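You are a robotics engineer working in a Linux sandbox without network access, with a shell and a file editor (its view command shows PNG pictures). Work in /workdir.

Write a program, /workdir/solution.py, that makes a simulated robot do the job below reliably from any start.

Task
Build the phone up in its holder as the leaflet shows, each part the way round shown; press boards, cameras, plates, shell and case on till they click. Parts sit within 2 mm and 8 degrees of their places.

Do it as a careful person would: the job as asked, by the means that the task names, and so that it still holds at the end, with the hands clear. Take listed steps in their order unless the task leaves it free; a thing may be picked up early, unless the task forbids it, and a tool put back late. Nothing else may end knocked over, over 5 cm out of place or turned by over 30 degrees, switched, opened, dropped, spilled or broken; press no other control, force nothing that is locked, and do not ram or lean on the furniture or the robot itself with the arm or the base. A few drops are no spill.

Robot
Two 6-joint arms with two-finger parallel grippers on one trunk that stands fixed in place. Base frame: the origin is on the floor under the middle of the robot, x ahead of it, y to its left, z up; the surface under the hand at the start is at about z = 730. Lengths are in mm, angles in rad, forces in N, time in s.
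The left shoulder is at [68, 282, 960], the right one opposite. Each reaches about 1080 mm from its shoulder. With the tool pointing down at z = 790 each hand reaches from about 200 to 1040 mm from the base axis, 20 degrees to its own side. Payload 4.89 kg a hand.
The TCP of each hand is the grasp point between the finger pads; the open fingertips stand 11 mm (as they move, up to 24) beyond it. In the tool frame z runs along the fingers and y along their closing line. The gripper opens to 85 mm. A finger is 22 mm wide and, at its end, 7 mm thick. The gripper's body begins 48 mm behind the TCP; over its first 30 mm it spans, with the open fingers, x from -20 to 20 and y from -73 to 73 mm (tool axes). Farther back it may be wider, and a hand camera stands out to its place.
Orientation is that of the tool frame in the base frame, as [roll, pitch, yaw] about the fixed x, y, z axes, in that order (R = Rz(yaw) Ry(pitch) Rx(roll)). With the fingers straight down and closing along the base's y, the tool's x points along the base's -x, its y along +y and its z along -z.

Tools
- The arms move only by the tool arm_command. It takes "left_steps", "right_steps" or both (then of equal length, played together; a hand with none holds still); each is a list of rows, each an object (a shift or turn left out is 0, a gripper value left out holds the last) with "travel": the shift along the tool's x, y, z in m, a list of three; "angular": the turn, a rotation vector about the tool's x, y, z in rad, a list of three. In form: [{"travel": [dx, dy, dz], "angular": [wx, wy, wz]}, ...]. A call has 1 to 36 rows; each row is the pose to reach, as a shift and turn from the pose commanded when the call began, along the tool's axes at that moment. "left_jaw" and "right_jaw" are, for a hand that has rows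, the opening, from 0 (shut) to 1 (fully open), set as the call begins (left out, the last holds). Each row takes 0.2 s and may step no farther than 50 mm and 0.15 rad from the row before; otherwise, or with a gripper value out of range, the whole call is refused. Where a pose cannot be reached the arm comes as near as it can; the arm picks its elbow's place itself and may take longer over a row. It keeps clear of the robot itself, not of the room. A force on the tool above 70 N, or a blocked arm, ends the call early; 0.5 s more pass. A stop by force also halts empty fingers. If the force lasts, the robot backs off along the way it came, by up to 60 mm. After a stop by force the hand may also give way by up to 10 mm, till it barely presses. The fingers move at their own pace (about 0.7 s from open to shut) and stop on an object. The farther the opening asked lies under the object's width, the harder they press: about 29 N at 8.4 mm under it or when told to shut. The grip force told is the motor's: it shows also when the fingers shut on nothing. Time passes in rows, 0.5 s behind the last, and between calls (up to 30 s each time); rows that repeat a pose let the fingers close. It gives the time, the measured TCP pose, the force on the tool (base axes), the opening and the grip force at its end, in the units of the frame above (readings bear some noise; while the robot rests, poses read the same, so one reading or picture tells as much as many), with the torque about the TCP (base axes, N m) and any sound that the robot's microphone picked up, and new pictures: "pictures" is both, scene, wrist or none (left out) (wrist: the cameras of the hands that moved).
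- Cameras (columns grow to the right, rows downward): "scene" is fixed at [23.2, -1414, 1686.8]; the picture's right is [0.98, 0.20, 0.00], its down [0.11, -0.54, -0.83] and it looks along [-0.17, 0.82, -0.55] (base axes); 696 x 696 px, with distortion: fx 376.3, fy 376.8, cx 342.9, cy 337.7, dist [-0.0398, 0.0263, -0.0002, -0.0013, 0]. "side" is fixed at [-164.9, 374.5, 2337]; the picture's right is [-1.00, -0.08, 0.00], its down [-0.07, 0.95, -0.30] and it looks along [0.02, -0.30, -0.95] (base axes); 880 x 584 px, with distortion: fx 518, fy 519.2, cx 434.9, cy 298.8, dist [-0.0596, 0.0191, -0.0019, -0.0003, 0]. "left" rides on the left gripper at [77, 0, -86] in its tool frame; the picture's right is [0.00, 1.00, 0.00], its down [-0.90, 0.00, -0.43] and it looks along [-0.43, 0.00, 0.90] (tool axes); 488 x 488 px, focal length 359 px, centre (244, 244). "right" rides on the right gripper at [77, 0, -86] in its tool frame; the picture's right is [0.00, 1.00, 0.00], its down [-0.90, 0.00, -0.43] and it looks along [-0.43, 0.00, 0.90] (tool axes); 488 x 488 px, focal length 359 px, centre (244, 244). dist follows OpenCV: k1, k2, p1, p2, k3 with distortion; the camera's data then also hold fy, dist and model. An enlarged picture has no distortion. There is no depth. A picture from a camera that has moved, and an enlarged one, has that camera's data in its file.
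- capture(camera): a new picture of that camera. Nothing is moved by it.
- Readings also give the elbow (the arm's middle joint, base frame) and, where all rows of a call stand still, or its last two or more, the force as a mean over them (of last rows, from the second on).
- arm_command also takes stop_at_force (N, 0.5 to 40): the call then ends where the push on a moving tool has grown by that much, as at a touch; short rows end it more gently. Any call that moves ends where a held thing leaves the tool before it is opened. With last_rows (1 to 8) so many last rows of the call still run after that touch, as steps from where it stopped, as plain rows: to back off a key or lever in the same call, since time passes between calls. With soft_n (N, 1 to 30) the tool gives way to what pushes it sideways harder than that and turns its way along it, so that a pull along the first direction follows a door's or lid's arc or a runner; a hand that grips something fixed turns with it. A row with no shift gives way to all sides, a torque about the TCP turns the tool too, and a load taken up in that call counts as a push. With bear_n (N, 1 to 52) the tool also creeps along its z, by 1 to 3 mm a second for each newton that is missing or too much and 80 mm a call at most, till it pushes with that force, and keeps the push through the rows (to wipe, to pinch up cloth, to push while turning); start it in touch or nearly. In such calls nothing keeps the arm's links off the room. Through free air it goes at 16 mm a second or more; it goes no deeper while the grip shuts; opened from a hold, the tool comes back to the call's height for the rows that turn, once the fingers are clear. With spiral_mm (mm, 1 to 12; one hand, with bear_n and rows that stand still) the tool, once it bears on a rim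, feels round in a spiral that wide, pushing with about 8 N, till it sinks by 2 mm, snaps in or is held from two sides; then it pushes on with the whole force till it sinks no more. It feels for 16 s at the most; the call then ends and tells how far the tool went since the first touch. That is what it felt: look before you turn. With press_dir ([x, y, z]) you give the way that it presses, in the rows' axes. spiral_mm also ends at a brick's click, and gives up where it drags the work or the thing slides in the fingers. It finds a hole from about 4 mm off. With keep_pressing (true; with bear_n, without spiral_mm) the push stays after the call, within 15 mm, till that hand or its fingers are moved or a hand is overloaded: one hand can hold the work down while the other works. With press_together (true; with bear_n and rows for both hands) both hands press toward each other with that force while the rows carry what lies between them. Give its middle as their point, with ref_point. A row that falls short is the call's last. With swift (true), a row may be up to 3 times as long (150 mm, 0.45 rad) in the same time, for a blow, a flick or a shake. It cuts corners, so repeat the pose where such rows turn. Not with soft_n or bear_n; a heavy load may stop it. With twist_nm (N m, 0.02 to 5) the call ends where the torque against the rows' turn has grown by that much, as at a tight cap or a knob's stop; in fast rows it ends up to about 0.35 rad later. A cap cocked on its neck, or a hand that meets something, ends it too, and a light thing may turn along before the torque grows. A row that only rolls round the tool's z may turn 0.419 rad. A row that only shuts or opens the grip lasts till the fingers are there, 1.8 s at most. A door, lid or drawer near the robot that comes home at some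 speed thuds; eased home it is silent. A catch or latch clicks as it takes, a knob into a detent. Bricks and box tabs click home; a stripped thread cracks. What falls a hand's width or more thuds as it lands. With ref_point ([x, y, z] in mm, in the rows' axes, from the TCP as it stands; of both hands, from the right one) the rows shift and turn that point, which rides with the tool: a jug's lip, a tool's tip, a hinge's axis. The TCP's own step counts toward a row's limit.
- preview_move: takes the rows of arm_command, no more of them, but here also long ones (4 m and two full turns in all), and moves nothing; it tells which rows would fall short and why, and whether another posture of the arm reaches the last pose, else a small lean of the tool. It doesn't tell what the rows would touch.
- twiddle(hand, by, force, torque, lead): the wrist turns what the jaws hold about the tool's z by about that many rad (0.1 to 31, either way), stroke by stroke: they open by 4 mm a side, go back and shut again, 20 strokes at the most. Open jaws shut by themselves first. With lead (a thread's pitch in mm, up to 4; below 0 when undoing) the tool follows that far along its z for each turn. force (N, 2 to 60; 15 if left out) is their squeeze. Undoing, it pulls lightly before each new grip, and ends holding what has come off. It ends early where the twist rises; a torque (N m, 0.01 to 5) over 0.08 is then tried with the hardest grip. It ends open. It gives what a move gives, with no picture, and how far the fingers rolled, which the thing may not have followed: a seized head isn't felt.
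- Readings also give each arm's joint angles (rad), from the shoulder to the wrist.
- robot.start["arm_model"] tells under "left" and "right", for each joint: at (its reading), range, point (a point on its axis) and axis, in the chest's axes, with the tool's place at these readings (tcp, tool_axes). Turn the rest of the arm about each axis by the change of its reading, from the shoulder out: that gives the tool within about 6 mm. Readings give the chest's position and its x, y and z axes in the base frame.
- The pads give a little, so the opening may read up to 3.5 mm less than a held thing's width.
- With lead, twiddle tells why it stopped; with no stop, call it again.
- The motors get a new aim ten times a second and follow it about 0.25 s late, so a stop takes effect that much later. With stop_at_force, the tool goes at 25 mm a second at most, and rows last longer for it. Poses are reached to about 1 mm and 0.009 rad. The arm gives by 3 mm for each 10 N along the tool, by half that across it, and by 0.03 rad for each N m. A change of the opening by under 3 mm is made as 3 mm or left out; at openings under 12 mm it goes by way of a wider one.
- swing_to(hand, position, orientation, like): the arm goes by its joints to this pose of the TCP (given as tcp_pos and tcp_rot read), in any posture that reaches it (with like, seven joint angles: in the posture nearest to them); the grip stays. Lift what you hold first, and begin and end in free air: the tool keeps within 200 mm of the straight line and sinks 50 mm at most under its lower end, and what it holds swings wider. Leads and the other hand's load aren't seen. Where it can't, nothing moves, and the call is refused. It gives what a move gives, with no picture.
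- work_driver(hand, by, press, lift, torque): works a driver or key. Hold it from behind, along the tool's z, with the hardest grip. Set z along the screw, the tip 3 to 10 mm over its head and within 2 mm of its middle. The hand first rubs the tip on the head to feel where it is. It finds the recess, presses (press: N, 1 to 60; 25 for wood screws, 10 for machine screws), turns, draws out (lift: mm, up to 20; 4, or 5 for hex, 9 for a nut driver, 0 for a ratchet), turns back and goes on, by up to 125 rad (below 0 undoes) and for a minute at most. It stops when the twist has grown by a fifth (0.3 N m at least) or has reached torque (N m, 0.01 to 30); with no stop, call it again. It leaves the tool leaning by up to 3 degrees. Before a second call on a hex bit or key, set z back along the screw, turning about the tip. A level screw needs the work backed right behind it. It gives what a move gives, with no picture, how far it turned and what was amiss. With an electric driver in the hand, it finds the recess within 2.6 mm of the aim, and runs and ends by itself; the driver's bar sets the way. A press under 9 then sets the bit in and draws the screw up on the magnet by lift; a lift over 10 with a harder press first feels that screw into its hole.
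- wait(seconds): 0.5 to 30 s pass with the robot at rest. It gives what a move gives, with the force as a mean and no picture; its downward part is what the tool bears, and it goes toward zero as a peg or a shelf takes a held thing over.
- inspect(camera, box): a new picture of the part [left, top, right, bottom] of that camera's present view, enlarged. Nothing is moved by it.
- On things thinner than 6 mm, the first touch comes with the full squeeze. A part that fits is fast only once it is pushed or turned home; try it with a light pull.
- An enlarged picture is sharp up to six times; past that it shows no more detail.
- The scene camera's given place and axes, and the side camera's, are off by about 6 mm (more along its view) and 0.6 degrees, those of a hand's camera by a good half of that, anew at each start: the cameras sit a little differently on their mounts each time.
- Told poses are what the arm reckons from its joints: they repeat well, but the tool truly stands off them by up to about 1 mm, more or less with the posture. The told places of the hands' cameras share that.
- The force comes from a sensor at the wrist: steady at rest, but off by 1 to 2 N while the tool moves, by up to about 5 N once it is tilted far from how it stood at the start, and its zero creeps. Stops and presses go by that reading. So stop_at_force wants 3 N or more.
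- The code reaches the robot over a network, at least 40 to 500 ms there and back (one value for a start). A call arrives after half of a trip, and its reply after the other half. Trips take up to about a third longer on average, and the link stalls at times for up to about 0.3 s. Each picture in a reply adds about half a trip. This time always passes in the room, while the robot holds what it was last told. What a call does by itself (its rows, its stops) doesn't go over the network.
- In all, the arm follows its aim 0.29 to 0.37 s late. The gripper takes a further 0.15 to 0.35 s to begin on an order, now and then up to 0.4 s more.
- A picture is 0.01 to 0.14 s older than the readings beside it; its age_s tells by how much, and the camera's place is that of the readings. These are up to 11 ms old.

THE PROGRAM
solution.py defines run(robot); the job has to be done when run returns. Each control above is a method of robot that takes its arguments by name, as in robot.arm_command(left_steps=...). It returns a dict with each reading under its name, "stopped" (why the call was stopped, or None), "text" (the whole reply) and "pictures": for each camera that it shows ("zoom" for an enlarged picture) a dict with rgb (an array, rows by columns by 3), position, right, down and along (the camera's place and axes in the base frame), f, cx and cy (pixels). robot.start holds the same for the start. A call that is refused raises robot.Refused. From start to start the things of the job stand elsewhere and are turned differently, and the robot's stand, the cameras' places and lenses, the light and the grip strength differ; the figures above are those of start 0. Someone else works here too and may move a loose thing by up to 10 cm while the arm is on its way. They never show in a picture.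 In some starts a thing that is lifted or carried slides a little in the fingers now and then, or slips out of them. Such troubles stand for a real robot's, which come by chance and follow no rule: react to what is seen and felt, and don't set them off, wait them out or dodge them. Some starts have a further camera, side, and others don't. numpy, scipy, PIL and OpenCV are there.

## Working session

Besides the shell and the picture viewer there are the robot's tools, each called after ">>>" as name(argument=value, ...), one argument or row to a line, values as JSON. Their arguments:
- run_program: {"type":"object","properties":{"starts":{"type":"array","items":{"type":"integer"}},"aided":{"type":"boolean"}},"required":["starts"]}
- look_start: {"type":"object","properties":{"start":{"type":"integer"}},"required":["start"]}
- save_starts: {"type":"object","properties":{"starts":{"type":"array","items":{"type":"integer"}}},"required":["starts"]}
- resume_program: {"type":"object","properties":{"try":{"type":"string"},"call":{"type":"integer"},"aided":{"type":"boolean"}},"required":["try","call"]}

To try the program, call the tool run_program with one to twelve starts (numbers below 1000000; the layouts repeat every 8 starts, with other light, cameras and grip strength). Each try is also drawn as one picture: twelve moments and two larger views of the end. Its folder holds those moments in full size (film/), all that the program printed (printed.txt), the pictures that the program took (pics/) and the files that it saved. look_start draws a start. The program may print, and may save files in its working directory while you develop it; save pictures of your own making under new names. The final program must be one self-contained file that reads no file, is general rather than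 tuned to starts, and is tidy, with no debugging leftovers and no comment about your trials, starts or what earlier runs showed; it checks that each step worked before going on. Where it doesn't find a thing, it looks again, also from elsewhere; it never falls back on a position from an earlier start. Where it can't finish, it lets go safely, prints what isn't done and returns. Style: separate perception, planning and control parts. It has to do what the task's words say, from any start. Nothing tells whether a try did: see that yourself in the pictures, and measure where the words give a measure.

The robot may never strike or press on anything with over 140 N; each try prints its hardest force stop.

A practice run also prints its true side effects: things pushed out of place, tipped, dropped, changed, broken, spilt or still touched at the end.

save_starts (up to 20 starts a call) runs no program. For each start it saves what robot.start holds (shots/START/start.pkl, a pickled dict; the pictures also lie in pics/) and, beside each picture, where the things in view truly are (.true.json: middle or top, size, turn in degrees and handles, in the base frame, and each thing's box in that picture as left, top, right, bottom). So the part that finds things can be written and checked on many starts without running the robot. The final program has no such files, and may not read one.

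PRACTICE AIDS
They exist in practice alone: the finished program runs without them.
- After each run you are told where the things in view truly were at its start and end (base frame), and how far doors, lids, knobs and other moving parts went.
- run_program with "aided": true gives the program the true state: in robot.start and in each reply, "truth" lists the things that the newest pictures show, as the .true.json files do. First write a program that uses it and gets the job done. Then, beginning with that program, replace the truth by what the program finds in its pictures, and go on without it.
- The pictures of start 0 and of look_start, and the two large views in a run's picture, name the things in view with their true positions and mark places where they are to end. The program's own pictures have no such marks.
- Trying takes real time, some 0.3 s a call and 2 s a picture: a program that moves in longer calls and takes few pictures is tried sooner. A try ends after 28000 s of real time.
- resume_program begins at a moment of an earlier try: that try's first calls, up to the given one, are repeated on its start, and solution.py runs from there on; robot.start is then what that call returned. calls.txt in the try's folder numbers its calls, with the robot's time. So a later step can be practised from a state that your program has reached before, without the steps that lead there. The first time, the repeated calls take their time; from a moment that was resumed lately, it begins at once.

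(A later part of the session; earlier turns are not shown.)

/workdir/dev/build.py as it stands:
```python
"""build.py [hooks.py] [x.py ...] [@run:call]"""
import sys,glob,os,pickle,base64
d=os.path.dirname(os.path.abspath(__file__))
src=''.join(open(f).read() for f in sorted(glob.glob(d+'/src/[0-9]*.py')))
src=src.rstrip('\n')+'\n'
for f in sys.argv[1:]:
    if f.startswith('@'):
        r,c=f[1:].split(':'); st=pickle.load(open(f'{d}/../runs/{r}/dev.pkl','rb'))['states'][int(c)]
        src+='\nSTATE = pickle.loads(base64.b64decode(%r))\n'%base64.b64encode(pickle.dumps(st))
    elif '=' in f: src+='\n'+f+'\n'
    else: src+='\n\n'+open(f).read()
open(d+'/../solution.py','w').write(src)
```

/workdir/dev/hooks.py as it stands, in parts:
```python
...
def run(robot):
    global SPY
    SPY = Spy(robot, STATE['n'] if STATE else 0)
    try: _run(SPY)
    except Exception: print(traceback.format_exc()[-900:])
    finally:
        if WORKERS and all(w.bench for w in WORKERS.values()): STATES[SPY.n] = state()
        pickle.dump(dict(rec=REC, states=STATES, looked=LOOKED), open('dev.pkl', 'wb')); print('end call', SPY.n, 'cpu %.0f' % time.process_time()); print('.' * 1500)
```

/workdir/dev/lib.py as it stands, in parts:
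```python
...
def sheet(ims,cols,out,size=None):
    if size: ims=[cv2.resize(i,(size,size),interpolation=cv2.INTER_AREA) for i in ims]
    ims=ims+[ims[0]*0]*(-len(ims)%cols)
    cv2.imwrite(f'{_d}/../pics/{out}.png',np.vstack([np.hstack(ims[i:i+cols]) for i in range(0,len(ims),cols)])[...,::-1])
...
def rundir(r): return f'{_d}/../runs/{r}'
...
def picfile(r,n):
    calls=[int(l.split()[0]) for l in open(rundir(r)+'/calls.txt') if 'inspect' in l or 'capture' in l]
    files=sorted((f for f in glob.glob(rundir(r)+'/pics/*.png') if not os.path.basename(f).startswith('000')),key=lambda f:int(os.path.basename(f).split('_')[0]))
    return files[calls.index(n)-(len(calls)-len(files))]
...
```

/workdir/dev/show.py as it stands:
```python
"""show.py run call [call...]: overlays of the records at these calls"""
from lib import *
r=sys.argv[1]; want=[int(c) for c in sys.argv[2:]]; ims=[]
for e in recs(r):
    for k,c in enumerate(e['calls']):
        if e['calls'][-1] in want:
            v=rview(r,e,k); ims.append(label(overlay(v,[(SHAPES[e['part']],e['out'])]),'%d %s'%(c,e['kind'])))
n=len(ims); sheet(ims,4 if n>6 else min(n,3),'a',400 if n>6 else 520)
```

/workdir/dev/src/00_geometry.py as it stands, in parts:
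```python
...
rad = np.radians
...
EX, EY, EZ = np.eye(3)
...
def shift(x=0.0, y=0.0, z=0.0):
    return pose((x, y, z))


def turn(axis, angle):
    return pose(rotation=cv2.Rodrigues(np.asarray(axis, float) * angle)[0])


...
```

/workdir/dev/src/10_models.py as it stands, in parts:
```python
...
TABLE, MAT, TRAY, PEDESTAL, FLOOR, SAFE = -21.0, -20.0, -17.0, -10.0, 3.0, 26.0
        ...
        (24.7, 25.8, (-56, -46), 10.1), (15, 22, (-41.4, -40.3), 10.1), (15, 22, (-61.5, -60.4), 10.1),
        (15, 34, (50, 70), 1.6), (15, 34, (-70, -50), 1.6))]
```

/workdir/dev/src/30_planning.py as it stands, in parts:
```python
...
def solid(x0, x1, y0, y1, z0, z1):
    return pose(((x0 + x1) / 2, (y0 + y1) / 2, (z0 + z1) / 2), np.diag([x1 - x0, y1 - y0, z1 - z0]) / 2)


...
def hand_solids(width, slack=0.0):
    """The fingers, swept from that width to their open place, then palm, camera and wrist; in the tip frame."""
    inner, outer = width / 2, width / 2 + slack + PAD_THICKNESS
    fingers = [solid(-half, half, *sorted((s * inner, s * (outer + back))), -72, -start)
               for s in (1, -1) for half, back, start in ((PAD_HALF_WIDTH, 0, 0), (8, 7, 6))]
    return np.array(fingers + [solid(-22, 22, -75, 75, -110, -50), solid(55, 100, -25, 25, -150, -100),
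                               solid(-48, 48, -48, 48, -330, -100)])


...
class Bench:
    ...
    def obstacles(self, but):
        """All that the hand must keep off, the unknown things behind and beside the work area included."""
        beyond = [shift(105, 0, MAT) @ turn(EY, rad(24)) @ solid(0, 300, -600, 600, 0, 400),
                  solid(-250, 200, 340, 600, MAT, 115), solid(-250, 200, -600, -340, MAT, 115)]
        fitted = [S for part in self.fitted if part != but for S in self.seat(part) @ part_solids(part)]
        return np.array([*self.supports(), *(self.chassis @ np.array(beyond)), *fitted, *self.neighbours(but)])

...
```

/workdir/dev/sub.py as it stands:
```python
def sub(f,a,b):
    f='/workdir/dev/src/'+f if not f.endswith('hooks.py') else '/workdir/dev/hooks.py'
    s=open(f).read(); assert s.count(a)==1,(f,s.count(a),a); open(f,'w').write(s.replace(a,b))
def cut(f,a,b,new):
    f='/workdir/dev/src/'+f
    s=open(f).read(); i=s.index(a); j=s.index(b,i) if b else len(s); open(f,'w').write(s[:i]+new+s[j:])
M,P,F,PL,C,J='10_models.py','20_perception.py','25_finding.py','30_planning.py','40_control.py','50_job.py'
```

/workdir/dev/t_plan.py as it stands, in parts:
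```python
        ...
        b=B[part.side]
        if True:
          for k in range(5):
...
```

View /workdir/runs/009_start2/film.png

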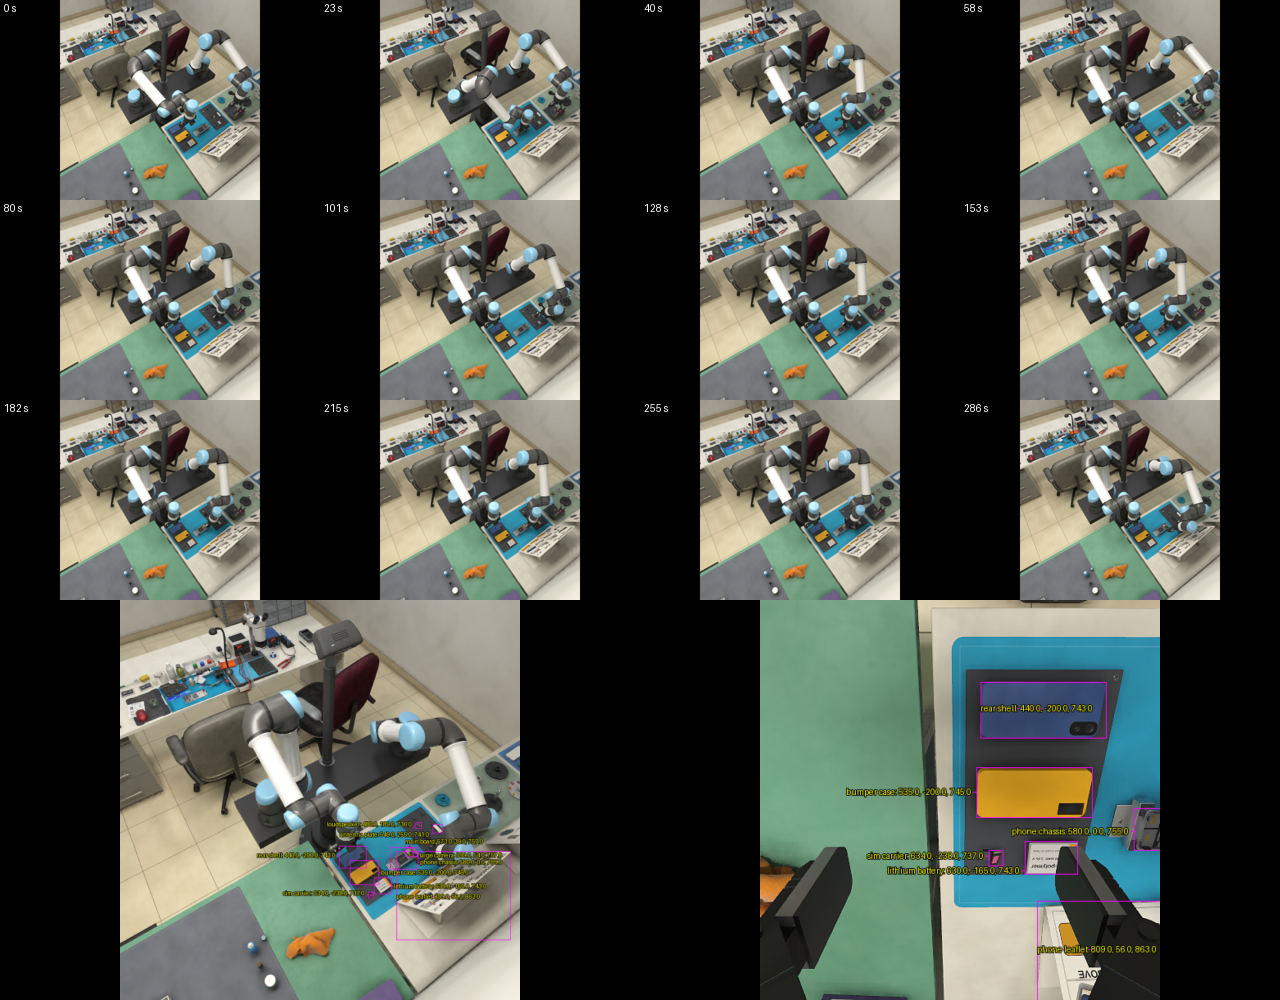

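```bash
cd /workdir/dev; python - <<'E'
from sub import *
sub(PL,"shift(105, 0, MAT) @ turn(EY, rad(24))","shift(110, 0, MAT) @ turn(EY, rad(27))")
sub(PL,"    return np.array(fingers + [solid(-22, 22, -75, 75, -110, -50),","    palm = 65 + 0.12 * width\n    return np.array(fingers + [solid(-22, 22, -palm, palm, -110, -50),")
sub(M,"(15, 34, (50, 70), 1.6), (15, 34, (-70, -50), 1.6)","(15, 34, (50, 70), 2.1), (15, 34, (-70, -50), 2.1)")
E
sed -i 's/        if True:/        if len(sys.argv)<2 or sys.argv[1] in part.name:/' t_plan.py; python t_plan.py SIM| cut -c1-170; python build.py hooks.py
```

```text
0 SIM carri t  0 cost  1.8 w 14.3 slack 2.5 at [-9.1  0.  -0.2] pick yaw    0 lean  0 -> [-32.  39.   3.] [0 0 1] yaw    0 lean  0 drop 0.2 1.2s
1 SIM carri t 34 cost  5.1 w 22.9 slack 2.5 at [ 0.  -7.   0.8] pick yaw  -75 lean 46 -> [  50. -250.  -10.] [0 0 1] yaw  -90 lean 12 drop 0.0 1.1s
1 SIM carri t  0 cost  1.8 w 14.3 slack 2.5 at [-9.1  0.  -0.2] pick yaw    0 lean  0 -> [-32.  39.   3.] [0 0 1] yaw    0 lean  0 drop 0.2 1.1s
2 SIM carri t 29 cost  3.2 w 22.9 slack 2.5 at [ 0.  -5.6 -0.2] pick yaw -104 lean 29 -> [  50. -250.  -10.] [0 0 1] yaw  -90 lean  0 drop 0.0 1.1s
2 SIM carri t  0 cost  1.8 w 14.3 slack 2.5 at [-9.1  0.  -0.2] pick yaw    0 lean  0 -> [-32.  39.   3.] [0 0 1] yaw    0 lean  0 drop 0.2 1.1s
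3 SIM carri t 30 cost  2.3 w 22.9 slack 2.5 at [ 0.  -3.5 -1.6] pick yaw  -99 lean 18 -> [  50. -250.  -10.] [0 0 1] yaw  -90 lean 12 drop 0.0 1.1s
3 SIM carri t  0 cost  1.8 w 14.3 slack 2.5 at [-9.1  0.  -0.2] pick yaw   -0 lean  0 -> [-32.  39.   3.] [0 0 1] yaw   -0 lean  0 drop 0.2 1.1s
4 SIM carri t 28 cost  3.7 w 14.3 slack 2.5 at [-11.2   0.    1.9] pick yaw    5 lean  4 -> [  50. -250.  -10.] [0 0 1] yaw   -0 lean 25 drop 0.0 1.2s
4 SIM carri t  0 cost  1.8 w 14.3 slack 2.5 at [-9.1  0.  -0.2] pick yaw   -0 lean  0 -> [-32.  39.   3.] [0 0 1] yaw   -0 lean  0 drop 0.1 1.1s
```

>>> run_program(
  starts=[0,1,2,3,4,5,6,7],
  aided=true,
)

```text
start 0: the program ran to its end; ended at 346 s after 209 calls; force stops 0; side effects: none; picture: runs/010_start0/film.png
truly, at the start (base frame, mm): vibration motor middle [440.0, 140.0, 743.0], turned -90.0 degrees; earpiece middle [583.0, 247.0, 736.0], turned -97.0 degrees; loudspeaker middle [481.0, 217.0, 736.0], turned -92.0 degrees; lithium battery middle [630.0, -165.0, 743.0], turned -90.0 degrees; sim carrier middle [630.0, -250.0, 741.0], turned -90.0 degrees; main board middle [530.0, 195.0, 741.0], turned -90.0 degrees; board shield middle [602.0, 197.0, 739.0], turned -95.0 degrees; large camera middle [440.0, 195.0, 744.0], turned -90.0 degrees; small camera middle [530.0, 140.0, 743.0], turned -90.0 degrees; charging board middle [606.0, 156.0, 739.0], turned -92.0 degrees; antenna plate middle [530.0, 255.0, 741.0], turned -90.0 degrees; rear shell middle [440.0, -200.0, 743.0], turned -90.0 degrees; bumper case middle [536.0, -212.0, 745.0], turned -96.0 degrees; precision driver middle [626.0, 351.0, 795.0], turned -90.0 degrees; precision driver middle [626.0, 387.0, 795.0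], turned -90.0 degrees; precision driver middle [662.0, 351.0, 795.0], turned -90.0 degrees
truly, at the end (base frame, mm): vibration motor middle [598.0, 29.0, 756.0], turned -89.0 degrees; earpiece middle [583.0, 247.0, 736.0], turned -97.0 degrees; loudspeaker middle [481.0, 217.0, 736.0], turned -92.0 degrees; lithium battery middle [630.0, -165.0, 743.0], turned -90.0 degrees; sim carrier middle [630.0, -250.0, 741.0], turned -90.0 degrees; main board middle [572.0, 39.0, 757.0], turned -91.0 degrees; board shield middle [602.0, 197.0, 739.0], turned -95.0 degrees; large camera middle [598.0, 54.0, 757.0], turned -90.0 degrees; small camera middle [598.0, 40.0, 756.0], turned -93.0 degrees; charging board middle [606.0, 156.0, 739.0], turned -92.0 degrees; antenna plate middle [530.0, 255.0, 741.0], turned -90.0 degrees; rear shell middle [440.0, -200.0, 743.0], turned -90.0 degrees; bumper case middle [536.0, -212.0, 745.0], turned -96.0 degrees; phone chassis middle [580.0, 0.0, 755.0], turned -90.0 degrees; phone leaflet middle [833.0, 103.0, 863.0], turned -84.0 degrees; precision driver middle [626.0, 351.0, 795.0], turned -90.0 degrees
or.
 #205 measure 0.75/0.63 seat [-1.84 -0.1   1.98] [-0.3 12.   0.5]
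 no plan
Trying again: there is no way to grip the vibration motor.
 #209 measure 0.77/0.62 seat [-1.53 -0.02  1.24] [-0.6 11.9  0.2]
 no plan
Trying again: there is no way to grip the vibration motor.
Traceback (most recent call last):
  File "solution.py", line 1558, in run
    try: _run(SPY)
         ~~~~^^^^^
  File "solution.py", line 1480, in run
    assemble(workers, fitted)
    ~~~~~~~~^^^^^^^^^^^^^^^^^
  File "solution.py", line 1553, in assemble
    return (globals().get('experiment') or _assemble)(workers, fitted)
           ~~~~~~~~~~~~~~~~~~~~~~~~~~~~~~~~~~~~~~~~~~^^^^^^^^^^^^^^^^^
  File "solution.py", line 1473, in assemble
    busy.fit(part)
    ~~~~~~~~^^^^^^
  File "solution.py", line 1542, in fit
    return _fit(w, part)
  File "solution.py", line 1459, in fit
    raise Trouble(f'the {part.name} could not be fitted')
<run_path>.Trouble: the vibration motor could not be fitted

end call 209 cpu 61
...............................................................................................................................................................................................................................................................................................................................................................................................................................................................................................................................................................................................................................................................................................................................................................................................................................................................................................................................................................................................................................................................................................................................................................................................................................................................................................................................................................................................................................................................................................................................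.............................

start 1: the program ran to its end; ended at 717 s after 458 calls; force stops 0; side effects: none; picture: runs/010_start1/film.png
truly, at the start (base frame, mm): earpiece middle [579.0, 247.0, 736.0], turned -91.0 degrees; loudspeaker middle [476.0, 223.0, 736.0], turned -93.0 degrees; lithium battery middle [633.0, -168.0, 743.0], turned -86.0 degrees; sim carrier middle [618.0, -241.0, 738.0], turned -76.0 degrees; main board middle [530.0, 210.0, 740.0], turned -89.0 degrees; board shield middle [594.0, 203.0, 738.0], turned -105.0 degrees; small camera middle [530.0, 140.0, 743.0], turned -90.0 degrees; charging board middle [621.0, 156.0, 739.0], turned -90.0 degrees; antenna plate middle [530.0, 255.0, 741.0], turned -90.0 degrees; rear shell middle [440.0, -200.0, 743.0], turned -90.0 degrees; bumper case middle [535.0, -200.0, 745.0], turned -90.0 degrees; precision driver middle [626.0, 351.0, 795.0], turned -90.0 degrees; precision driver middle [626.0, 387.0, 795.0], turned -90.0 degrees; precision driver middle [662.0, 351.0, 795.0], turned -90.0 degrees; precision driver middle [662.0, 387.0, 795.0], turned -90.0 degrees; precision driver middle [626.0, 423.0, 795.0], turned -90.0 degrees
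truly, at the end (base frame, mm): earpiece middle [581.0, 57.0, 756.0], turned -90.0 degrees; loudspeaker middle [476.0, 223.0, 736.0], turned -93.0 degrees; lithium battery middle [633.0, -168.0, 743.0], turned -86.0 degrees; sim carrier middle [618.0, -241.0, 738.0], turned -76.0 degrees; main board middle [573.0, 39.0, 757.0], turned -90.0 degrees; board shield middle [594.0, 203.0, 738.0], turned -105.0 degrees; small camera middle [599.0, 40.0, 756.0], turned -92.0 degrees; charging board middle [567.0, -51.0, 756.0], turned -90.0 degrees; antenna plate middle [530.0, 255.0, 741.0], turned -90.0 degrees; rear shell middle [440.0, -200.0, 743.0], turned -90.0 degrees; bumper case middle [535.0, -200.0, 745.0], turned -90.0 degrees; phone chassis middle [580.0, 0.0, 755.0], turned -90.0 degrees; phone leaflet middle [864.0, 23.0, 863.0], turned -103.0 degrees; precision driver middle [626.0, 351.0, 795.0], turned -90.0 degrees; polishing cloth middle [662.0, -579.0, 754.0], its own corners [[599.0, -625.0, 733.0], [671.0, -673.0, 740.0], [695.0, -623.0, 733.0], [658.0, -475.0, 731.0]], 18% lying open; precision driver middle [662.0, 351.0, 795.0], turned -90.0 degrees
ress 40 8.35 0
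 #435 measure 0.74/0.53 seat [0.17 0.45 1.18] [ 0.  -0.   0.2]
 #439 measure 0.75/0.51 seat [0.02 0.33 1.45] [ 0.  -0.   0.2]
  touch 8.35 0
  press 22 8.05 0
  press 31 8.15 0
  press 40 8.55 0
 #458 measure 0.74/0.52 seat [0.05 0.16 1.36] [ 0.  -0.   0.1]
Traceback (most recent call last):
  File "solution.py", line 1558, in run
    try: _run(SPY)
         ~~~~^^^^^
  File "solution.py", line 1480, in run
    assemble(workers, fitted)
    ~~~~~~~~^^^^^^^^^^^^^^^^^
  File "solution.py", line 1553, in assemble
    return (globals().get('experiment') or _assemble)(workers, fitted)
           ~~~~~~~~~~~~~~~~~~~~~~~~~~~~~~~~~~~~~~~~~~^^^^^^^^^^^^^^^^^
  File "solution.py", line 1473, in assemble
    busy.fit(part)
    ~~~~~~~~^^^^^^
  File "solution.py", line 1542, in fit
    return _fit(w, part)
  File "solution.py", line 1459, in fit
    raise Trouble(f'the {part.name} could not be fitted')
<run_path>.Trouble: the charging board could not be fitted

end call 458 cpu 55
........................................................................................................................................................................................................................................................................................................................................................................................................................................................................................................................................................................................................................................................................................................................................................................................................................................................................................................................................................................................................................................................................................................................................................................................................................................................................................................................................................................................................................................................................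....................................................................................

start 2: the program ran to its end; ended at 350 s after 224 calls; force stops 0; side effects: wp chassis is still touched; wp board is still touched; picture: runs/010_start2/film.png
truly, at the start (base frame, mm): earpiece middle [585.0, 151.0, 736.0], turned -110.0 degrees; loudspeaker middle [480.0, 189.0, 736.0], turned -81.0 degrees; lithium battery middle [630.0, -165.0, 743.0], turned -90.0 degrees; sim carrier middle [634.0, -238.0, 737.0], turned -104.0 degrees; main board middle [549.0, 197.0, 740.0], turned -84.0 degrees; board shield middle [620.0, 195.0, 741.0], turned -90.0 degrees; large camera middle [440.0, 195.0, 744.0], turned -90.0 degrees; small camera middle [530.0, 140.0, 743.0], turned -90.0 degrees; charging board middle [620.0, 140.0, 742.0], turned -90.0 degrees; antenna plate middle [549.0, 255.0, 741.0], turned -90.0 degrees; rear shell middle [440.0, -200.0, 743.0], turned -90.0 degrees; bumper case middle [535.0, -200.0, 745.0], turned -90.0 degrees; precision driver middle [626.0, 351.0, 795.0], turned -90.0 degrees; precision driver middle [662.0, 351.0, 795.0], turned -90.0 degrees; precision driver middle [626.0, 387.0, 795.0], turned -90.0 degrees; precision driver middle [662.0, 387.0, 795.0], turned -90.0 degrees
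truly, at the end (base frame, mm): earpiece middle [585.0, 151.0, 736.0], turned -110.0 degrees; loudspeaker middle [480.0, 189.0, 736.0], turned -81.0 degrees; lithium battery middle [630.0, -165.0, 743.0], turned -90.0 degrees; sim carrier middle [634.0, -238.0, 737.0], turned -104.0 degrees; main board middle [573.0, 39.0, 757.0], turned -90.0 degrees; board shield middle [620.0, 195.0, 741.0], turned -90.0 degrees; large camera middle [599.0, 54.0, 757.0], turned -90.0 degrees; small camera middle [599.0, 40.0, 756.0], turned -92.0 degrees; charging board middle [620.0, 140.0, 742.0], turned -90.0 degrees; antenna plate middle [549.0, 255.0, 741.0], turned -90.0 degrees; rear shell middle [440.0, -200.0, 743.0], turned -90.0 degrees; bumper case middle [535.0, -200.0, 745.0], turned -90.0 degrees; phone chassis middle [580.0, 0.0, 755.0], turned -90.0 degrees; phone leaflet middle [809.0, 56.0, 863.0], turned -87.0 degrees; spare bit middle [548.0, 342.0, 748.0], turned -90.0 degrees; precision driver middle [626.0, 351.0, 795.0], turned -90.0 degrees
.4 -16.7]
 no plan
Trying again: there is no way to grip the vibration motor.
tion.py", line 1235, in close_views
    return [self.view(middle, 0, pitch, 200 + shape.radius / 2, shape.radius + 11) for pitch in (27, -10)]
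            ~~~~~~~~~^^^^^^^^^^^^^^^^^^^^^^^^^^^^^^^^^^^^^^^^^^^^^^^^^^^^^^^^^^^^^
  File "solution.py", line 1229, in view
    self.travel(viewpoint(point, frame @ upright(yaw, pitch), distance, self.arm.camera), WIDEST)
    ~~~~~~~~~~~^^^^^^^^^^^^^^^^^^^^^^^^^^^^^^^^^^^^^^^^^^^^^^^^^^^^^^^^^^^^^^^^^^^^^^^^^^^^^^^^^^
  File "solution.py", line 1221, in travel
    self.arm.travel(target, self.bench.height(SAFE) if self.bench else TABLE_HEIGHT + 100, jaw)
    ~~~~~~~~~~~~~~~^^^^^^^^^^^^^^^^^^^^^^^^^^^^^^^^^^^^^^^^^^^^^^^^^^^^^^^^^^^^^^^^^^^^^^^^^^^^
  File "solution.py", line 1151, in travel
    raise Trouble(f'the {self.side} arm did not get where it was sent ({self.stopped})')
<run_path>.Trouble: the left arm did not get where it was sent (None)

end call 224 cpu 43
............................................................................................................................................................................................................................................................................................................................................................................................................................................................................................................................................................................................................................................................................................................................................................................................................................................................................................................................................................................................................................................................................................................................................................................................................................................................................................................................................................................................................................................................................................................................................................

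start 3: the program ran to its end; ended at 728 s after 462 calls; force stops 0; side effects: none; picture: runs/010_start3/film.png
truly, at the start (base frame, mm): earpiece middle [620.0, 255.0, 743.0], turned -90.0 degrees; loudspeaker middle [434.0, 238.0, 736.0], turned -90.0 degrees; lithium battery middle [630.0, -165.0, 743.0], turned -90.0 degrees; sim carrier middle [632.0, -238.0, 737.0], turned -99.0 degrees; main board middle [530.0, 195.0, 741.0], turned -90.0 degrees; board shield middle [619.0, 206.0, 740.0], turned -86.0 degrees; large camera middle [440.0, 195.0, 744.0], turned -90.0 degrees; small camera middle [530.0, 140.0, 743.0], turned -90.0 degrees; charging board middle [579.0, 166.0, 735.0], turned -93.0 degrees; antenna plate middle [565.0, 255.0, 738.0], turned -90.0 degrees; rear shell middle [440.0, -200.0, 743.0], turned -90.0 degrees; bumper case middle [535.0, -200.0, 745.0], turned -90.0 degrees; precision driver middle [626.0, 351.0, 795.0], turned -90.0 degrees; precision driver middle [662.0, 351.0, 795.0], turned -90.0 degrees; precision driver middle [626.0, 387.0, 795.0], turned -90.0 degrees; precision driver middle [662.0, 387.0, 795.0], turned -90.0 degrees
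truly, at the end (base frame, mm): earpiece middle [580.0, 58.0, 756.0], turned -92.0 degrees; loudspeaker middle [434.0, 238.0, 736.0], turned -90.0 degrees; lithium battery middle [630.0, -165.0, 743.0], turned -90.0 degrees; sim carrier middle [632.0, -238.0, 737.0], turned -99.0 degrees; main board middle [573.0, 39.0, 757.0], turned -90.0 degrees; board shield middle [619.0, 206.0, 740.0], turned -86.0 degrees; large camera middle [599.0, 54.0, 757.0], turned -90.0 degrees; small camera middle [599.0, 40.0, 756.0], turned -91.0 degrees; charging board middle [567.0, -51.0, 756.0], turned -89.0 degrees; antenna plate middle [565.0, 255.0, 738.0], turned -90.0 degrees; rear shell middle [440.0, -200.0, 743.0], turned -90.0 degrees; bumper case middle [535.0, -200.0, 745.0], turned -90.0 degrees; phone chassis middle [580.0, 0.0, 755.0], turned -90.0 degrees; phone leaflet middle [860.0, 4.0, 863.0], turned -93.0 degrees; precision driver middle [626.0, 351.0, 795.0], turned -90.0 degrees; polishing cloth middle [662.0, -579.0, 754.0], its own corners [[599.0, -625.0, 733.0], [671.0, -673.0, 740.0], [695.0, -623.0, 733.0], [658.0, -475.0, 731.0]], 18% lying open
0.34 0.4 ] [-0.  -0.   1.2]
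  touch 8.80 0
  #448 stopped in row 2 (left hand): the held thing left the tool; the commanded pose is now the measured one
  press 22 8.30 0
  press 31 8.50 0
  press 40 9.20 0
 #462 measure 0.69/0.66 seat [-0.2   0.35  0.85] [-0.  -0.   1.2]
Traceback (most recent call last):
  File "solution.py", line 1558, in run
    try: _run(SPY)
         ~~~~^^^^^
  File "solution.py", line 1480, in run
    assemble(workers, fitted)
    ~~~~~~~~^^^^^^^^^^^^^^^^^
  File "solution.py", line 1553, in assemble
    return (globals().get('experiment') or _assemble)(workers, fitted)
           ~~~~~~~~~~~~~~~~~~~~~~~~~~~~~~~~~~~~~~~~~~^^^^^^^^^^^^^^^^^
  File "solution.py", line 1473, in assemble
    busy.fit(part)
    ~~~~~~~~^^^^^^
  File "solution.py", line 1542, in fit
    return _fit(w, part)
  File "solution.py", line 1459, in fit
    raise Trouble(f'the {part.name} could not be fitted')
<run_path>.Trouble: the charging board could not be fitted

end call 462 cpu 54
.....................................................................................................................................................................................................................................................................................................................................................................................................................................................................................................................................................................................................................................................................................................................................................................................................................................................................................................................................................................................................................................................................................................................................................................................................................................................................................................................................................................................................................................................................................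.......................................................................

start 4: the program ran to its end; ended at 506 s after 271 calls; force stops 0; side effects: none; picture: runs/010_start4/film.png
truly, at the start (base frame, mm): vibration motor middle [440.0, 140.0, 743.0], turned -90.0 degrees; earpiece middle [595.0, 258.0, 736.0], turned -86.0 degrees; loudspeaker middle [461.0, 239.0, 736.0], turned -93.0 degrees; lithium battery middle [630.0, -165.0, 743.0], turned -90.0 degrees; sim carrier middle [620.0, -252.0, 740.0], turned -85.0 degrees; main board middle [530.0, 195.0, 741.0], turned -90.0 degrees; board shield middle [616.0, 216.0, 738.0], turned -79.0 degrees; large camera middle [440.0, 195.0, 744.0], turned -90.0 degrees; small camera middle [617.0, 140.0, 743.0], turned -95.0 degrees; charging board middle [582.0, 159.0, 735.0], turned -64.0 degrees; antenna plate middle [531.0, 239.0, 738.0], turned -100.0 degrees; rear shell middle [440.0, -200.0, 743.0], turned -90.0 degrees; bumper case middle [535.0, -200.0, 745.0], turned -90.0 degrees; phone chassis middle [580.0, 0.0, 755.0], turned -90.0 degrees; precision driver middle [626.0, 351.0, 795.0], turned -90.0 degrees; precision driver middle [626.0, 387.0, 795.0], turned -90.0 degrees
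truly, at the end (base frame, mm): vibration motor middle [429.0, 140.0, 740.0], turned -91.0 degrees; earpiece middle [595.0, 258.0, 736.0], turned -86.0 degrees; loudspeaker middle [461.0, 239.0, 736.0], turned -93.0 degrees; lithium battery middle [630.0, -165.0, 743.0], turned -90.0 degrees; sim carrier middle [620.0, -252.0, 740.0], turned -85.0 degrees; main board middle [573.0, 39.0, 757.0], turned -90.0 degrees; board shield middle [616.0, 216.0, 738.0], turned -79.0 degrees; large camera middle [599.0, 54.0, 757.0], turned -90.0 degrees; small camera middle [599.0, 40.0, 756.0], turned -91.0 degrees; charging board middle [582.0, 159.0, 735.0], turned -64.0 degrees; antenna plate middle [531.0, 239.0, 738.0], turned -100.0 degrees; rear shell middle [440.0, -200.0, 743.0], turned -90.0 degrees; bumper case middle [535.0, -200.0, 745.0], turned -90.0 degrees; phone chassis middle [580.0, 0.0, 755.0], turned -90.0 degrees; polishing cloth middle [662.0, -579.0, 754.0], its own corners [[599.0, -625.0, 733.0], [671.0, -673.0, 740.0], [695.0, -623.0, 733.0], [658.0, -475.0, 731.0]], 18% lying open; bit ring middle [435.0, 405.0, 741.0], turned -90.0 degrees
8 68.8]
 no plan
Trying again: there is no way to grip the vibration motor.
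 #265 measure 0.71/0.71 [-260.7   11.4  -69.9] [69.7 68.7 68.7]
 #271 measure 0.99/0.66 [-262.9    1.8  -82.8] [68.  59.7 76.9]
 no plan
Trying again: there is no way to grip the vibration motor.
Traceback (most recent call last):
  File "solution.py", line 1558, in run
    try: _run(SPY)
         ~~~~^^^^^
  File "solution.py", line 1480, in run
    assemble(workers, fitted)
    ~~~~~~~~^^^^^^^^^^^^^^^^^
  File "solution.py", line 1553, in assemble
    return (globals().get('experiment') or _assemble)(workers, fitted)
           ~~~~~~~~~~~~~~~~~~~~~~~~~~~~~~~~~~~~~~~~~~^^^^^^^^^^^^^^^^^
  File "solution.py", line 1473, in assemble
    busy.fit(part)
    ~~~~~~~~^^^^^^
  File "solution.py", line 1542, in fit
    return _fit(w, part)
  File "solution.py", line 1459, in fit
    raise Trouble(f'the {part.name} could not be fitted')
<run_path>.Trouble: the vibration motor could not be fitted

end call 271 cpu 54
.....................................................................................................................................................................................................................................................................................................................................................................................................................................................................................................................................................................................................................................................................................................................................................................................................................................................................................................................................................................................................................................................................................................................................................................................................................................................................................................................................................................................................................................................................................................................................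.......................

start 5: the program ran to its end; ended at 267 s after 156 calls; force stops 0; side effects: none; picture: runs/010_start5/film.png
truly, at the start (base frame, mm): earpiece middle [607.0, 250.0, 738.0], turned -61.0 degrees; loudspeaker middle [475.0, 192.0, 736.0], turned -97.0 degrees; lithium battery middle [630.0, -165.0, 743.0], turned -90.0 degrees; sim carrier middle [630.0, -250.0, 741.0], turned -90.0 degrees; main board middle [530.0, 177.0, 739.0], turned -91.0 degrees; board shield middle [620.0, 179.0, 738.0], turned -94.0 degrees; small camera middle [530.0, 140.0, 743.0], turned -90.0 degrees; charging board middle [620.0, 140.0, 742.0], turned -90.0 degrees; antenna plate middle [530.0, 255.0, 741.0], turned -90.0 degrees; rear shell middle [440.0, -200.0, 743.0], turned -90.0 degrees; bumper case middle [535.0, -200.0, 745.0], turned -90.0 degrees; precision driver middle [662.0, 351.0, 795.0], turned -90.0 degrees; precision driver middle [626.0, 351.0, 795.0], turned -90.0 degrees; precision driver middle [662.0, 387.0, 795.0], turned -90.0 degrees; precision driver middle [626.0, 387.0, 795.0], turned -90.0 degrees; precision driver middle [662.0, 423.0, 795.0], turned -90.0 degrees
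truly, at the end (base frame, mm): earpiece middle [607.0, 250.0, 738.0], turned -61.0 degrees; loudspeaker middle [475.0, 192.0, 736.0], turned -97.0 degrees; lithium battery middle [630.0, -165.0, 743.0], turned -90.0 degrees; sim carrier middle [630.0, -250.0, 741.0], turned -90.0 degrees; main board middle [573.0, 39.0, 757.0], turned -90.0 degrees; board shield middle [620.0, 179.0, 738.0], turned -94.0 degrees; small camera middle [530.0, 140.0, 743.0], turned -90.0 degrees; charging board middle [620.0, 140.0, 742.0], turned -90.0 degrees; antenna plate middle [530.0, 255.0, 741.0], turned -90.0 degrees; rear shell middle [440.0, -200.0, 743.0], turned -90.0 degrees; bumper case middle [535.0, -200.0, 745.0], turned -90.0 degrees; precision driver middle [628.0, 352.0, 795.0], turned -74.0 degrees; precision driver middle [664.0, 352.0, 795.0], turned -105.0 degrees; precision driver middle [626.0, 387.0, 795.0], turned -90.0 degrees; precision driver middle [662.0, 387.0, 795.0], turned -90.0 degrees; spare bit middle [548.0, 342.0, 748.0], turned -90.0 degrees
he large camera.
 #152 measure 0.52/0.88 [ 79.  273.5 -21.2] [  0.6 116.4   1.5]
 no plan
Trying again: there is no way to grip the large camera.
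 #156 measure 0.53/0.86 [ 79.9 273.5 -22.6] [  0.6 105.4   1.3]
 no plan
Trying again: there is no way to grip the large camera.
Traceback (most recent call last):
  File "solution.py", line 1558, in run
    try: _run(SPY)
         ~~~~^^^^^
  File "solution.py", line 1480, in run
    assemble(workers, fitted)
    ~~~~~~~~^^^^^^^^^^^^^^^^^
  File "solution.py", line 1553, in assemble
    return (globals().get('experiment') or _assemble)(workers, fitted)
           ~~~~~~~~~~~~~~~~~~~~~~~~~~~~~~~~~~~~~~~~~~^^^^^^^^^^^^^^^^^
  File "solution.py", line 1473, in assemble
    busy.fit(part)
    ~~~~~~~~^^^^^^
  File "solution.py", line 1542, in fit
    return _fit(w, part)
  File "solution.py", line 1459, in fit
    raise Trouble(f'the {part.name} could not be fitted')
<run_path>.Trouble: the large camera could not be fitted

end call 156 cpu 50
............................................................................................................................................................................................................................................................................................................................................................................................................................................................................................................................................................................................................................................................................................................................................................................................................................................................................................................................................................................................................................................................................................................................................................................................................................................................................................................................................................................................................................................................................................................................................................

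start 6: the program ran to its end; ended at 477 s after 296 calls; force stops 0; side effects: none; picture: runs/010_start6/film.png
truly, at the start (base frame, mm): earpiece middle [622.0, 241.0, 736.0], turned 91.0 degrees; loudspeaker middle [445.0, 239.0, 736.0], turned -91.0 degrees; lithium battery middle [630.0, -165.0, 743.0], turned -90.0 degrees; sim carrier middle [632.0, -249.0, 741.0], turned -95.0 degrees; main board middle [539.0, 194.0, 741.0], turned -91.0 degrees; board shield middle [612.0, 195.0, 741.0], turned -91.0 degrees; small camera middle [530.0, 140.0, 743.0], turned -90.0 degrees; charging board middle [620.0, 140.0, 742.0], turned -90.0 degrees; antenna plate middle [530.0, 255.0, 741.0], turned -90.0 degrees; rear shell middle [440.0, -200.0, 743.0], turned -90.0 degrees; bumper case middle [528.0, -204.0, 745.0], turned -86.0 degrees; precision driver middle [626.0, 351.0, 795.0], turned -90.0 degrees; precision driver middle [662.0, 351.0, 795.0], turned -90.0 degrees; precision driver middle [626.0, 387.0, 795.0], turned -90.0 degrees; precision driver middle [662.0, 387.0, 795.0], turned -90.0 degrees; precision driver middle [626.0, 423.0, 795.0], turned -90.0 degrees
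truly, at the end (base frame, mm): vibration motor middle [595.0, 29.0, 760.0], turned -82.0 degrees; earpiece middle [622.0, 241.0, 736.0], turned 91.0 degrees; loudspeaker middle [445.0, 239.0, 736.0], turned -91.0 degrees; lithium battery middle [630.0, -165.0, 743.0], turned -90.0 degrees; sim carrier middle [632.0, -249.0, 741.0], turned -95.0 degrees; main board middle [573.0, 39.0, 757.0], turned -90.0 degrees; board shield middle [612.0, 195.0, 741.0], turned -91.0 degrees; small camera middle [599.0, 40.0, 756.0], turned -1.0 degrees; charging board middle [620.0, 140.0, 742.0], turned -90.0 degrees; antenna plate middle [530.0, 255.0, 741.0], turned -90.0 degrees; rear shell middle [440.0, -200.0, 743.0], turned -90.0 degrees; bumper case middle [528.0, -204.0, 745.0], turned -86.0 degrees; phone chassis middle [580.0, 0.0, 755.0], turned -90.0 degrees; phone leaflet middle [836.0, 86.0, 863.0], turned -85.0 degrees; spare bit middle [548.0, 343.0, 748.0], turned -90.0 degrees; precision driver middle [626.0, 351.0, 795.0], turned -90.0 degrees
  0.  0.1]
 no plan
Trying again: there is no way to grip the vibration motor.
 #292 measure 0.99/0.64 [ 22.7  11.1 -25.3] [-10.2  78.7  -8.4]
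 #296 measure 0.97/0.65 [ 21.9   1.4 -41.3] [-2.  77.7 -1.2]
 no plan
Trying again: there is no way to grip the vibration motor.
Traceback (most recent call last):
  File "solution.py", line 1558, in run
    try: _run(SPY)
         ~~~~^^^^^
  File "solution.py", line 1480, in run
    assemble(workers, fitted)
    ~~~~~~~~^^^^^^^^^^^^^^^^^
  File "solution.py", line 1553, in assemble
    return (globals().get('experiment') or _assemble)(workers, fitted)
           ~~~~~~~~~~~~~~~~~~~~~~~~~~~~~~~~~~~~~~~~~~^^^^^^^^^^^^^^^^^
  File "solution.py", line 1473, in assemble
    busy.fit(part)
    ~~~~~~~~^^^^^^
  File "solution.py", line 1542, in fit
    return _fit(w, part)
  File "solution.py", line 1459, in fit
    raise Trouble(f'the {part.name} could not be fitted')
<run_path>.Trouble: the vibration motor could not be fitted

end call 296 cpu 68
............................................................................................................................................................................................................................................................................................................................................................................................................................................................................................................................................................................................................................................................................................................................................................................................................................................................................................................................................................................................................................................................................................................................................................................................................................................................................................................................................................................................................................................................................................................................................................

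start 7: the program ran to its end; ended at 890 s after 513 calls; force stops 0; side effects: none; picture: runs/010_start7/film.png
truly, at the start (base frame, mm): earpiece middle [631.0, 241.0, 736.0], turned -119.0 degrees; loudspeaker middle [477.0, 224.0, 736.0], turned -88.0 degrees; lithium battery middle [630.0, -165.0, 743.0], turned -90.0 degrees; sim carrier middle [636.0, -251.0, 741.0], turned -93.0 degrees; main board middle [529.0, 195.0, 741.0], turned -88.0 degrees; board shield middle [618.0, 197.0, 741.0], turned -87.0 degrees; small camera middle [530.0, 140.0, 743.0], turned -90.0 degrees; charging board middle [578.0, 149.0, 735.0], turned -80.0 degrees; antenna plate middle [530.0, 255.0, 741.0], turned -90.0 degrees; rear shell middle [440.0, -200.0, 743.0], turned -90.0 degrees; bumper case middle [541.0, -203.0, 745.0], turned -93.0 degrees; precision driver middle [626.0, 351.0, 795.0], turned -90.0 degrees; precision driver middle [626.0, 387.0, 795.0], turned -90.0 degrees; precision driver middle [662.0, 351.0, 795.0], turned -90.0 degrees; precision driver middle [662.0, 387.0, 795.0], turned -90.0 degrees; precision driver middle [626.0, 423.0, 795.0], turned -90.0 degrees
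truly, at the end (base frame, mm): earpiece middle [581.0, 57.0, 756.0], turned -90.0 degrees; loudspeaker middle [477.0, 224.0, 736.0], turned -88.0 degrees; lithium battery middle [630.0, -165.0, 743.0], turned -90.0 degrees; sim carrier middle [636.0, -251.0, 741.0], turned -93.0 degrees; main board middle [573.0, 39.0, 757.0], turned -90.0 degrees; board shield middle [618.0, 197.0, 741.0], turned -87.0 degrees; small camera middle [599.0, 40.0, 756.0], turned -90.0 degrees; charging board middle [567.0, -51.0, 756.0], turned -89.0 degrees; antenna plate middle [530.0, 255.0, 741.0], turned -90.0 degrees; rear shell middle [440.0, -200.0, 743.0], turned -90.0 degrees; bumper case middle [541.0, -203.0, 745.0], turned -93.0 degrees; phone chassis middle [580.0, 0.0, 755.0], turned -90.0 degrees; phone leaflet middle [870.0, 57.0, 863.0], turned -75.0 degrees; precision driver middle [626.0, 351.0, 795.0], turned -90.0 degrees; polishing cloth middle [662.0, -579.0, 754.0], its own corners [[599.0, -625.0, 733.0], [671.0, -673.0, 740.0], [695.0, -623.0, 733.0], [658.0, -475.0, 731.0]], 18% lying open; precision driver middle [662.0, 351.0, 795.0], turned -90.0 degrees
  0.15  1.09] [ 0.  -0.   0.9]
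  touch 7.95 0
  #499 stopped in row 2 (left hand): the held thing left the tool; the commanded pose is now the measured one
  press 22 7.85 0
  press 31 7.95 0
  press 40 8.05 0
 #513 measure 0.70/0.66 seat [-0.25 -0.02  1.02] [ 0. -0.  1.]
Traceback (most recent call last):
  File "solution.py", line 1558, in run
    try: _run(SPY)
         ~~~~^^^^^
  File "solution.py", line 1480, in run
    assemble(workers, fitted)
    ~~~~~~~~^^^^^^^^^^^^^^^^^
  File "solution.py", line 1553, in assemble
    return (globals().get('experiment') or _assemble)(workers, fitted)
           ~~~~~~~~~~~~~~~~~~~~~~~~~~~~~~~~~~~~~~~~~~^^^^^^^^^^^^^^^^^
  File "solution.py", line 1473, in assemble
    busy.fit(part)
    ~~~~~~~~^^^^^^
  File "solution.py", line 1542, in fit
    return _fit(w, part)
  File "solution.py", line 1459, in fit
    raise Trouble(f'the {part.name} could not be fitted')
<run_path>.Trouble: the charging board could not be fitted

end call 513 cpu 64
........................................................................................................................................................................................................................................................................................................................................................................................................................................................................................................................................................................................................................................................................................................................................................................................................................................................................................................................................................................................................................................................................................................................................................................................................................................................................................................................................................................................................................................................................................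....................................................................
```

```bash
cd /workdir; sed -i "s/'\.' \* 1500/'.' * 2600/" dev/hooks.py; cat > dev/log.sh <<'E'
#!/bin/bash
# log.sh run from-part lines
awk -v p="$2" '$0 ~ "^== "p {on=1} on' /workdir/runs/$1/printed.txt | grep -v '^\.\.\.' | head -${3:-30} | cut -c1-150 | sed 's/  */ /g'
E
chmod +x dev/log.sh; head -1 runs/010_start0/printed.txt | cut -c1-300; grep -h bearings runs/010_start*/printed.txt | cut -c10-75; for s in 0 2 4 6; do echo "--- $s"; dev/log.sh 010_start$s vibr 13; done; echo ---5; dev/log.sh 010_start5 large 12
```

```text
['stopped', 'text', '1.00 times; it has an f, cx and cy of its own', 'truth', 'pictures']
right [579.79  -0.44 749.8 ] stretch [-0.4  -0.02 -0.13] tray [ -4
left [580.1    0.2  749.99] stretch [-0.27  0.15  0.07] tray [-47.
right [580.29   0.01 750.6 ] stretch [-0.51 -0.16 -0.43] tray [ -4
left [579.75   0.52 750.45] stretch [-0.44  0.1   0.31] tray [-47.
right [580.14  -0.34 750.39] stretch [-0.43  0.09 -0.73] tray [ -4
left [580.05  -0.03 750.43] stretch [-0.25 -0.04 -0.46] tray [-45.
right [580.31   0.15 750.72] stretch [-0.85  0.1  -0.55] tray [ -4
left [580.88   0.44 750.9 ] stretch [-0.79 -0.1  -0.64] tray [-44.
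right [579.9   -0.05 749.31] stretch [-0.62  0.26 -0.04] tray [ -4
left [579.65   0.18 750.24] stretch [-0.78 -0.09 -0.27] tray [-45.
right [579.69   0.13 749.73] stretch [-0.55 -0.14  0.14] tray [ -4
left [580.38  -0.16 750.39] stretch [-0.6   0.06  0.08] tray [-45.
right [579.95  -0.23 750.25] stretch [-0.65 -0.1   0.21] tray [ -4
left [578.96   0.3  749.51] stretch [-0.65 -0.16  0.16] tray [-46.
right [579.93  -0.04 750.35] stretch [-0.32  0.01 -0.38] tray [ -4
left [579.66   0.14 750.01] stretch [-0.34  0.06 -0.24] tray [-45.
--- 0
== vibration motor (call 153, cpu 27)
 #159 measure 0.82/0.81 [-141.3 139.9 -8.9] [ 0.6 12.8 0. ]
 plan 4.0 w 7.0 slack 2.5 at [4.7 0. 3.5] pick -0/13 -> [19. 30. 3.] -0/0
 #162 follow 0.42/0.62 [-0.05 -0.35 0.03] [-0. -0.3 -0.6] open 12.2
 #166 in_hand 0.64/0.42 [ 2.29 0.13 -2.88] [ 2.4 -14.9 -2.3] open 7.2
 #169 in_hand 0.60/0.33 [ 0.02 0. -0.04] [0.2 0.1 0.2] open 7.2
 drop 1.8 left -0.1 [-0.3 -1.6 -0.5] [-0.03 0.06 1.68]
 #174 in_hand 0.61/0.29 [ 0.01 0.01 -0.01] [ 0.2 -0.1 0.1] open 7.2
 #181 measure 0.75/0.64 seat [-1.68 -0.15 1.8 ] [-0.7 12. 0.5]
 no plan
Trying again: there is no way to grip the vibration motor.
 #185 measure 0.79/0.63 seat [-1.55 0. 1.62] [-0.5 11.9 0.7]
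 no plan
--- 2
== vibration motor (call 153, cpu 26)
 #159 measure 0.80/0.88 [-140. 140. -10.1] [ 0. -0. 0.1]
 plan 3.6 w 7.0 slack 2.5 at [4.7 0. 3.5] pick 0/0 -> [19. 30. 3.] -0/0
 #162 follow 0.56/0.78 [-0.11 -0.32 0.04] [ 0.1 -0.9 0.2] open 12.4
 #166 in_hand 0.84/0.51 [ 4.78 -0.06 -6. ] [-1.5 -7.2 -0.3] open 7.1
 #169 in_hand 0.77/0.49 [ 0.04 -0.02 -0.05] [-0.2 -0.1 -0.1] open 7.1
 drop 0.0 left -0.4 [ 0. 0. -0.2] [ 0.01 -0.05 -0.38]
 #174 in_hand 0.84/0.31 [ 0.02 -0.01 -0.04] [-0.2 -0.2 0. ] open 7.1
 #181 measure 0.67/0.70 seat [1.04 0.1 2.41] [ 2.6 -28.6 1.4]
 plan 6.3 w 7.0 slack 2.5 at [10.3 0. 0.7] pick 2/4 -> [-138. 140. -10.] 0/25
 #184 follow 0.47/0.62 [-0.14 -0.1 0.06] [-0.1 0. -0.3] open 12.4
 #187 stopped in row 3 (left hand): the held thing left the tool; the commanded pose is now the measured one
Trying again: the fingers did not close on the vibration motor.
--- 4
== vibration motor (call 153, cpu 25)
 #159 measure 0.83/0.85 [-139.2 140.3 -9.8] [ 0. -0. -0.]
 plan 3.6 w 7.0 slack 2.5 at [4.7 0. 3.5] pick 0/0 -> [19. 30. 3.] 0/0
 #162 follow 0.53/0.75 [ 0.14 -0.35 0.04] [ 0. -1.1 0.3] open 12.2
 #166 in_hand 0.79/0.48 [ 3.3 0.01 -4.23] [ 1.2 -5.2 -1.3] open 7.3
 #169 in_hand 0.77/0.42 [ 0.02 0.01 -0.01] [ 0.1 -0.2 -0.2] open 7.3
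 drop 0.9 left 1.3 [-0.4 -0.3 3.3] [0.48 0.47 2.21]
 #174 in_hand 0.69/0.23 [-0.17 0.01 -0.04] [ 0.1 1.1 -0. ] open 7.3
 #181 measure 0.57/0.56 seat [ 1.5 -0.33 -0.88] [-0. -0. -7.9]
 no plan
Trying again: there is no way to grip the vibration motor.
 #185 measure 0.68/0.64 seat [-1.62 -0.05 1.6 ] [ 0.6 29. -7.8]
 no plan
--- 6
== vibration motor (call 203, cpu 39)
 #209 measure 0.84/0.87 [-139.3 140.5 -9.5] [ 0. -0. -0.1]
 plan 3.6 w 7.0 slack 2.5 at [4.7 0. 3.5] pick 0/0 -> [19. 30. 3.] 0/0
 #212 follow 0.60/0.70 [0.27 0.03 0.02] [-0.3 -0.8 -1. ] open 11.7
 #216 in_hand 0.66/0.48 [ 0.73 -0.08 0.14] [-0.2 -2.4 1.1] open 7.3
 #219 in_hand 0.84/0.44 [ 3.76 0.07 -5.43] [ 0.2 10.5 0.2] open 7.3
 drop 0.7 left 1.6 [0. 1.2 4.6] [ 0.15 -0.39 2.3 ]
 #224 in_hand 0.78/0.38 [ 0.05 0.01 -0.09] [-0. -0.6 0.1] open 7.3
 #231 measure 0.69/0.56 seat [-2.25 -0.5 6.01] [ 0.3 -7.9 1.5]
 plan 3.9 w 7.0 slack 2.5 at [4.7 0. 3.5] pick 2/8 -> [19. 30. 3.] 0/0
 #234 follow 0.54/0.14 [-3.07 0.49 -0.05] [-0.1 -0.7 -1.2] open 12.0
Trying again: the vibration motor no longer lies where it was.
 #240 measure 0.69/0.57 seat [-2.66 -0.74 6.87] [-1.6 -7.9 0.6]
---5
== large camera (call 99, cpu 20)
 #105 measure 0.51/0.89 [ 79.1 273.6 -21.6] [ 1. 115. 1.9]
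 #109 measure 0.53/0.90 [ 79.6 273.7 -22.5] [ 0.7 105.7 1.3]
 no plan
Trying again: there is no way to grip the large camera.
 #113 measure 0.53/0.89 [ 79.7 273.7 -22.5] [ 0.7 105.6 1.5]
 no plan
Trying again: there is no way to grip the large camera.
 #117 measure 0.53/0.89 [ 78.8 279.5 -21.3] [ 81.2 66.7 -54.1]
 no plan
Trying again: there is no way to grip the large camera.
 #121 measure 0.53/0.90 [ 79. 273.5 -21.1] [88. 87.7 55.7]
```

```bash
cd /workdir/dev; python show.py 010_start2 159 162 166 174 181 184; cp ../pics/a.png ../pics/b.png; python - <<'E'
from lib import *
r='010_start5'
ims=[np.array(Image.open(picfile(r,101)).convert('RGB'))[::-1,::-1]] if 0 else []
calls=[int(l.split()[0]) for l in open(rundir(r)+'/calls.txt') if 'inspect' in l]
c=[k for k in calls if 99<k<106]; print(c)
for k in c[:2]: ims.append(np.ascontiguousarray(np.array(Image.open(picfile(r,k)).convert('RGB'))[::-1,::-1]))
sheet(ims,2,'a',600)
E
```

```text
[101, 103, 105]
```

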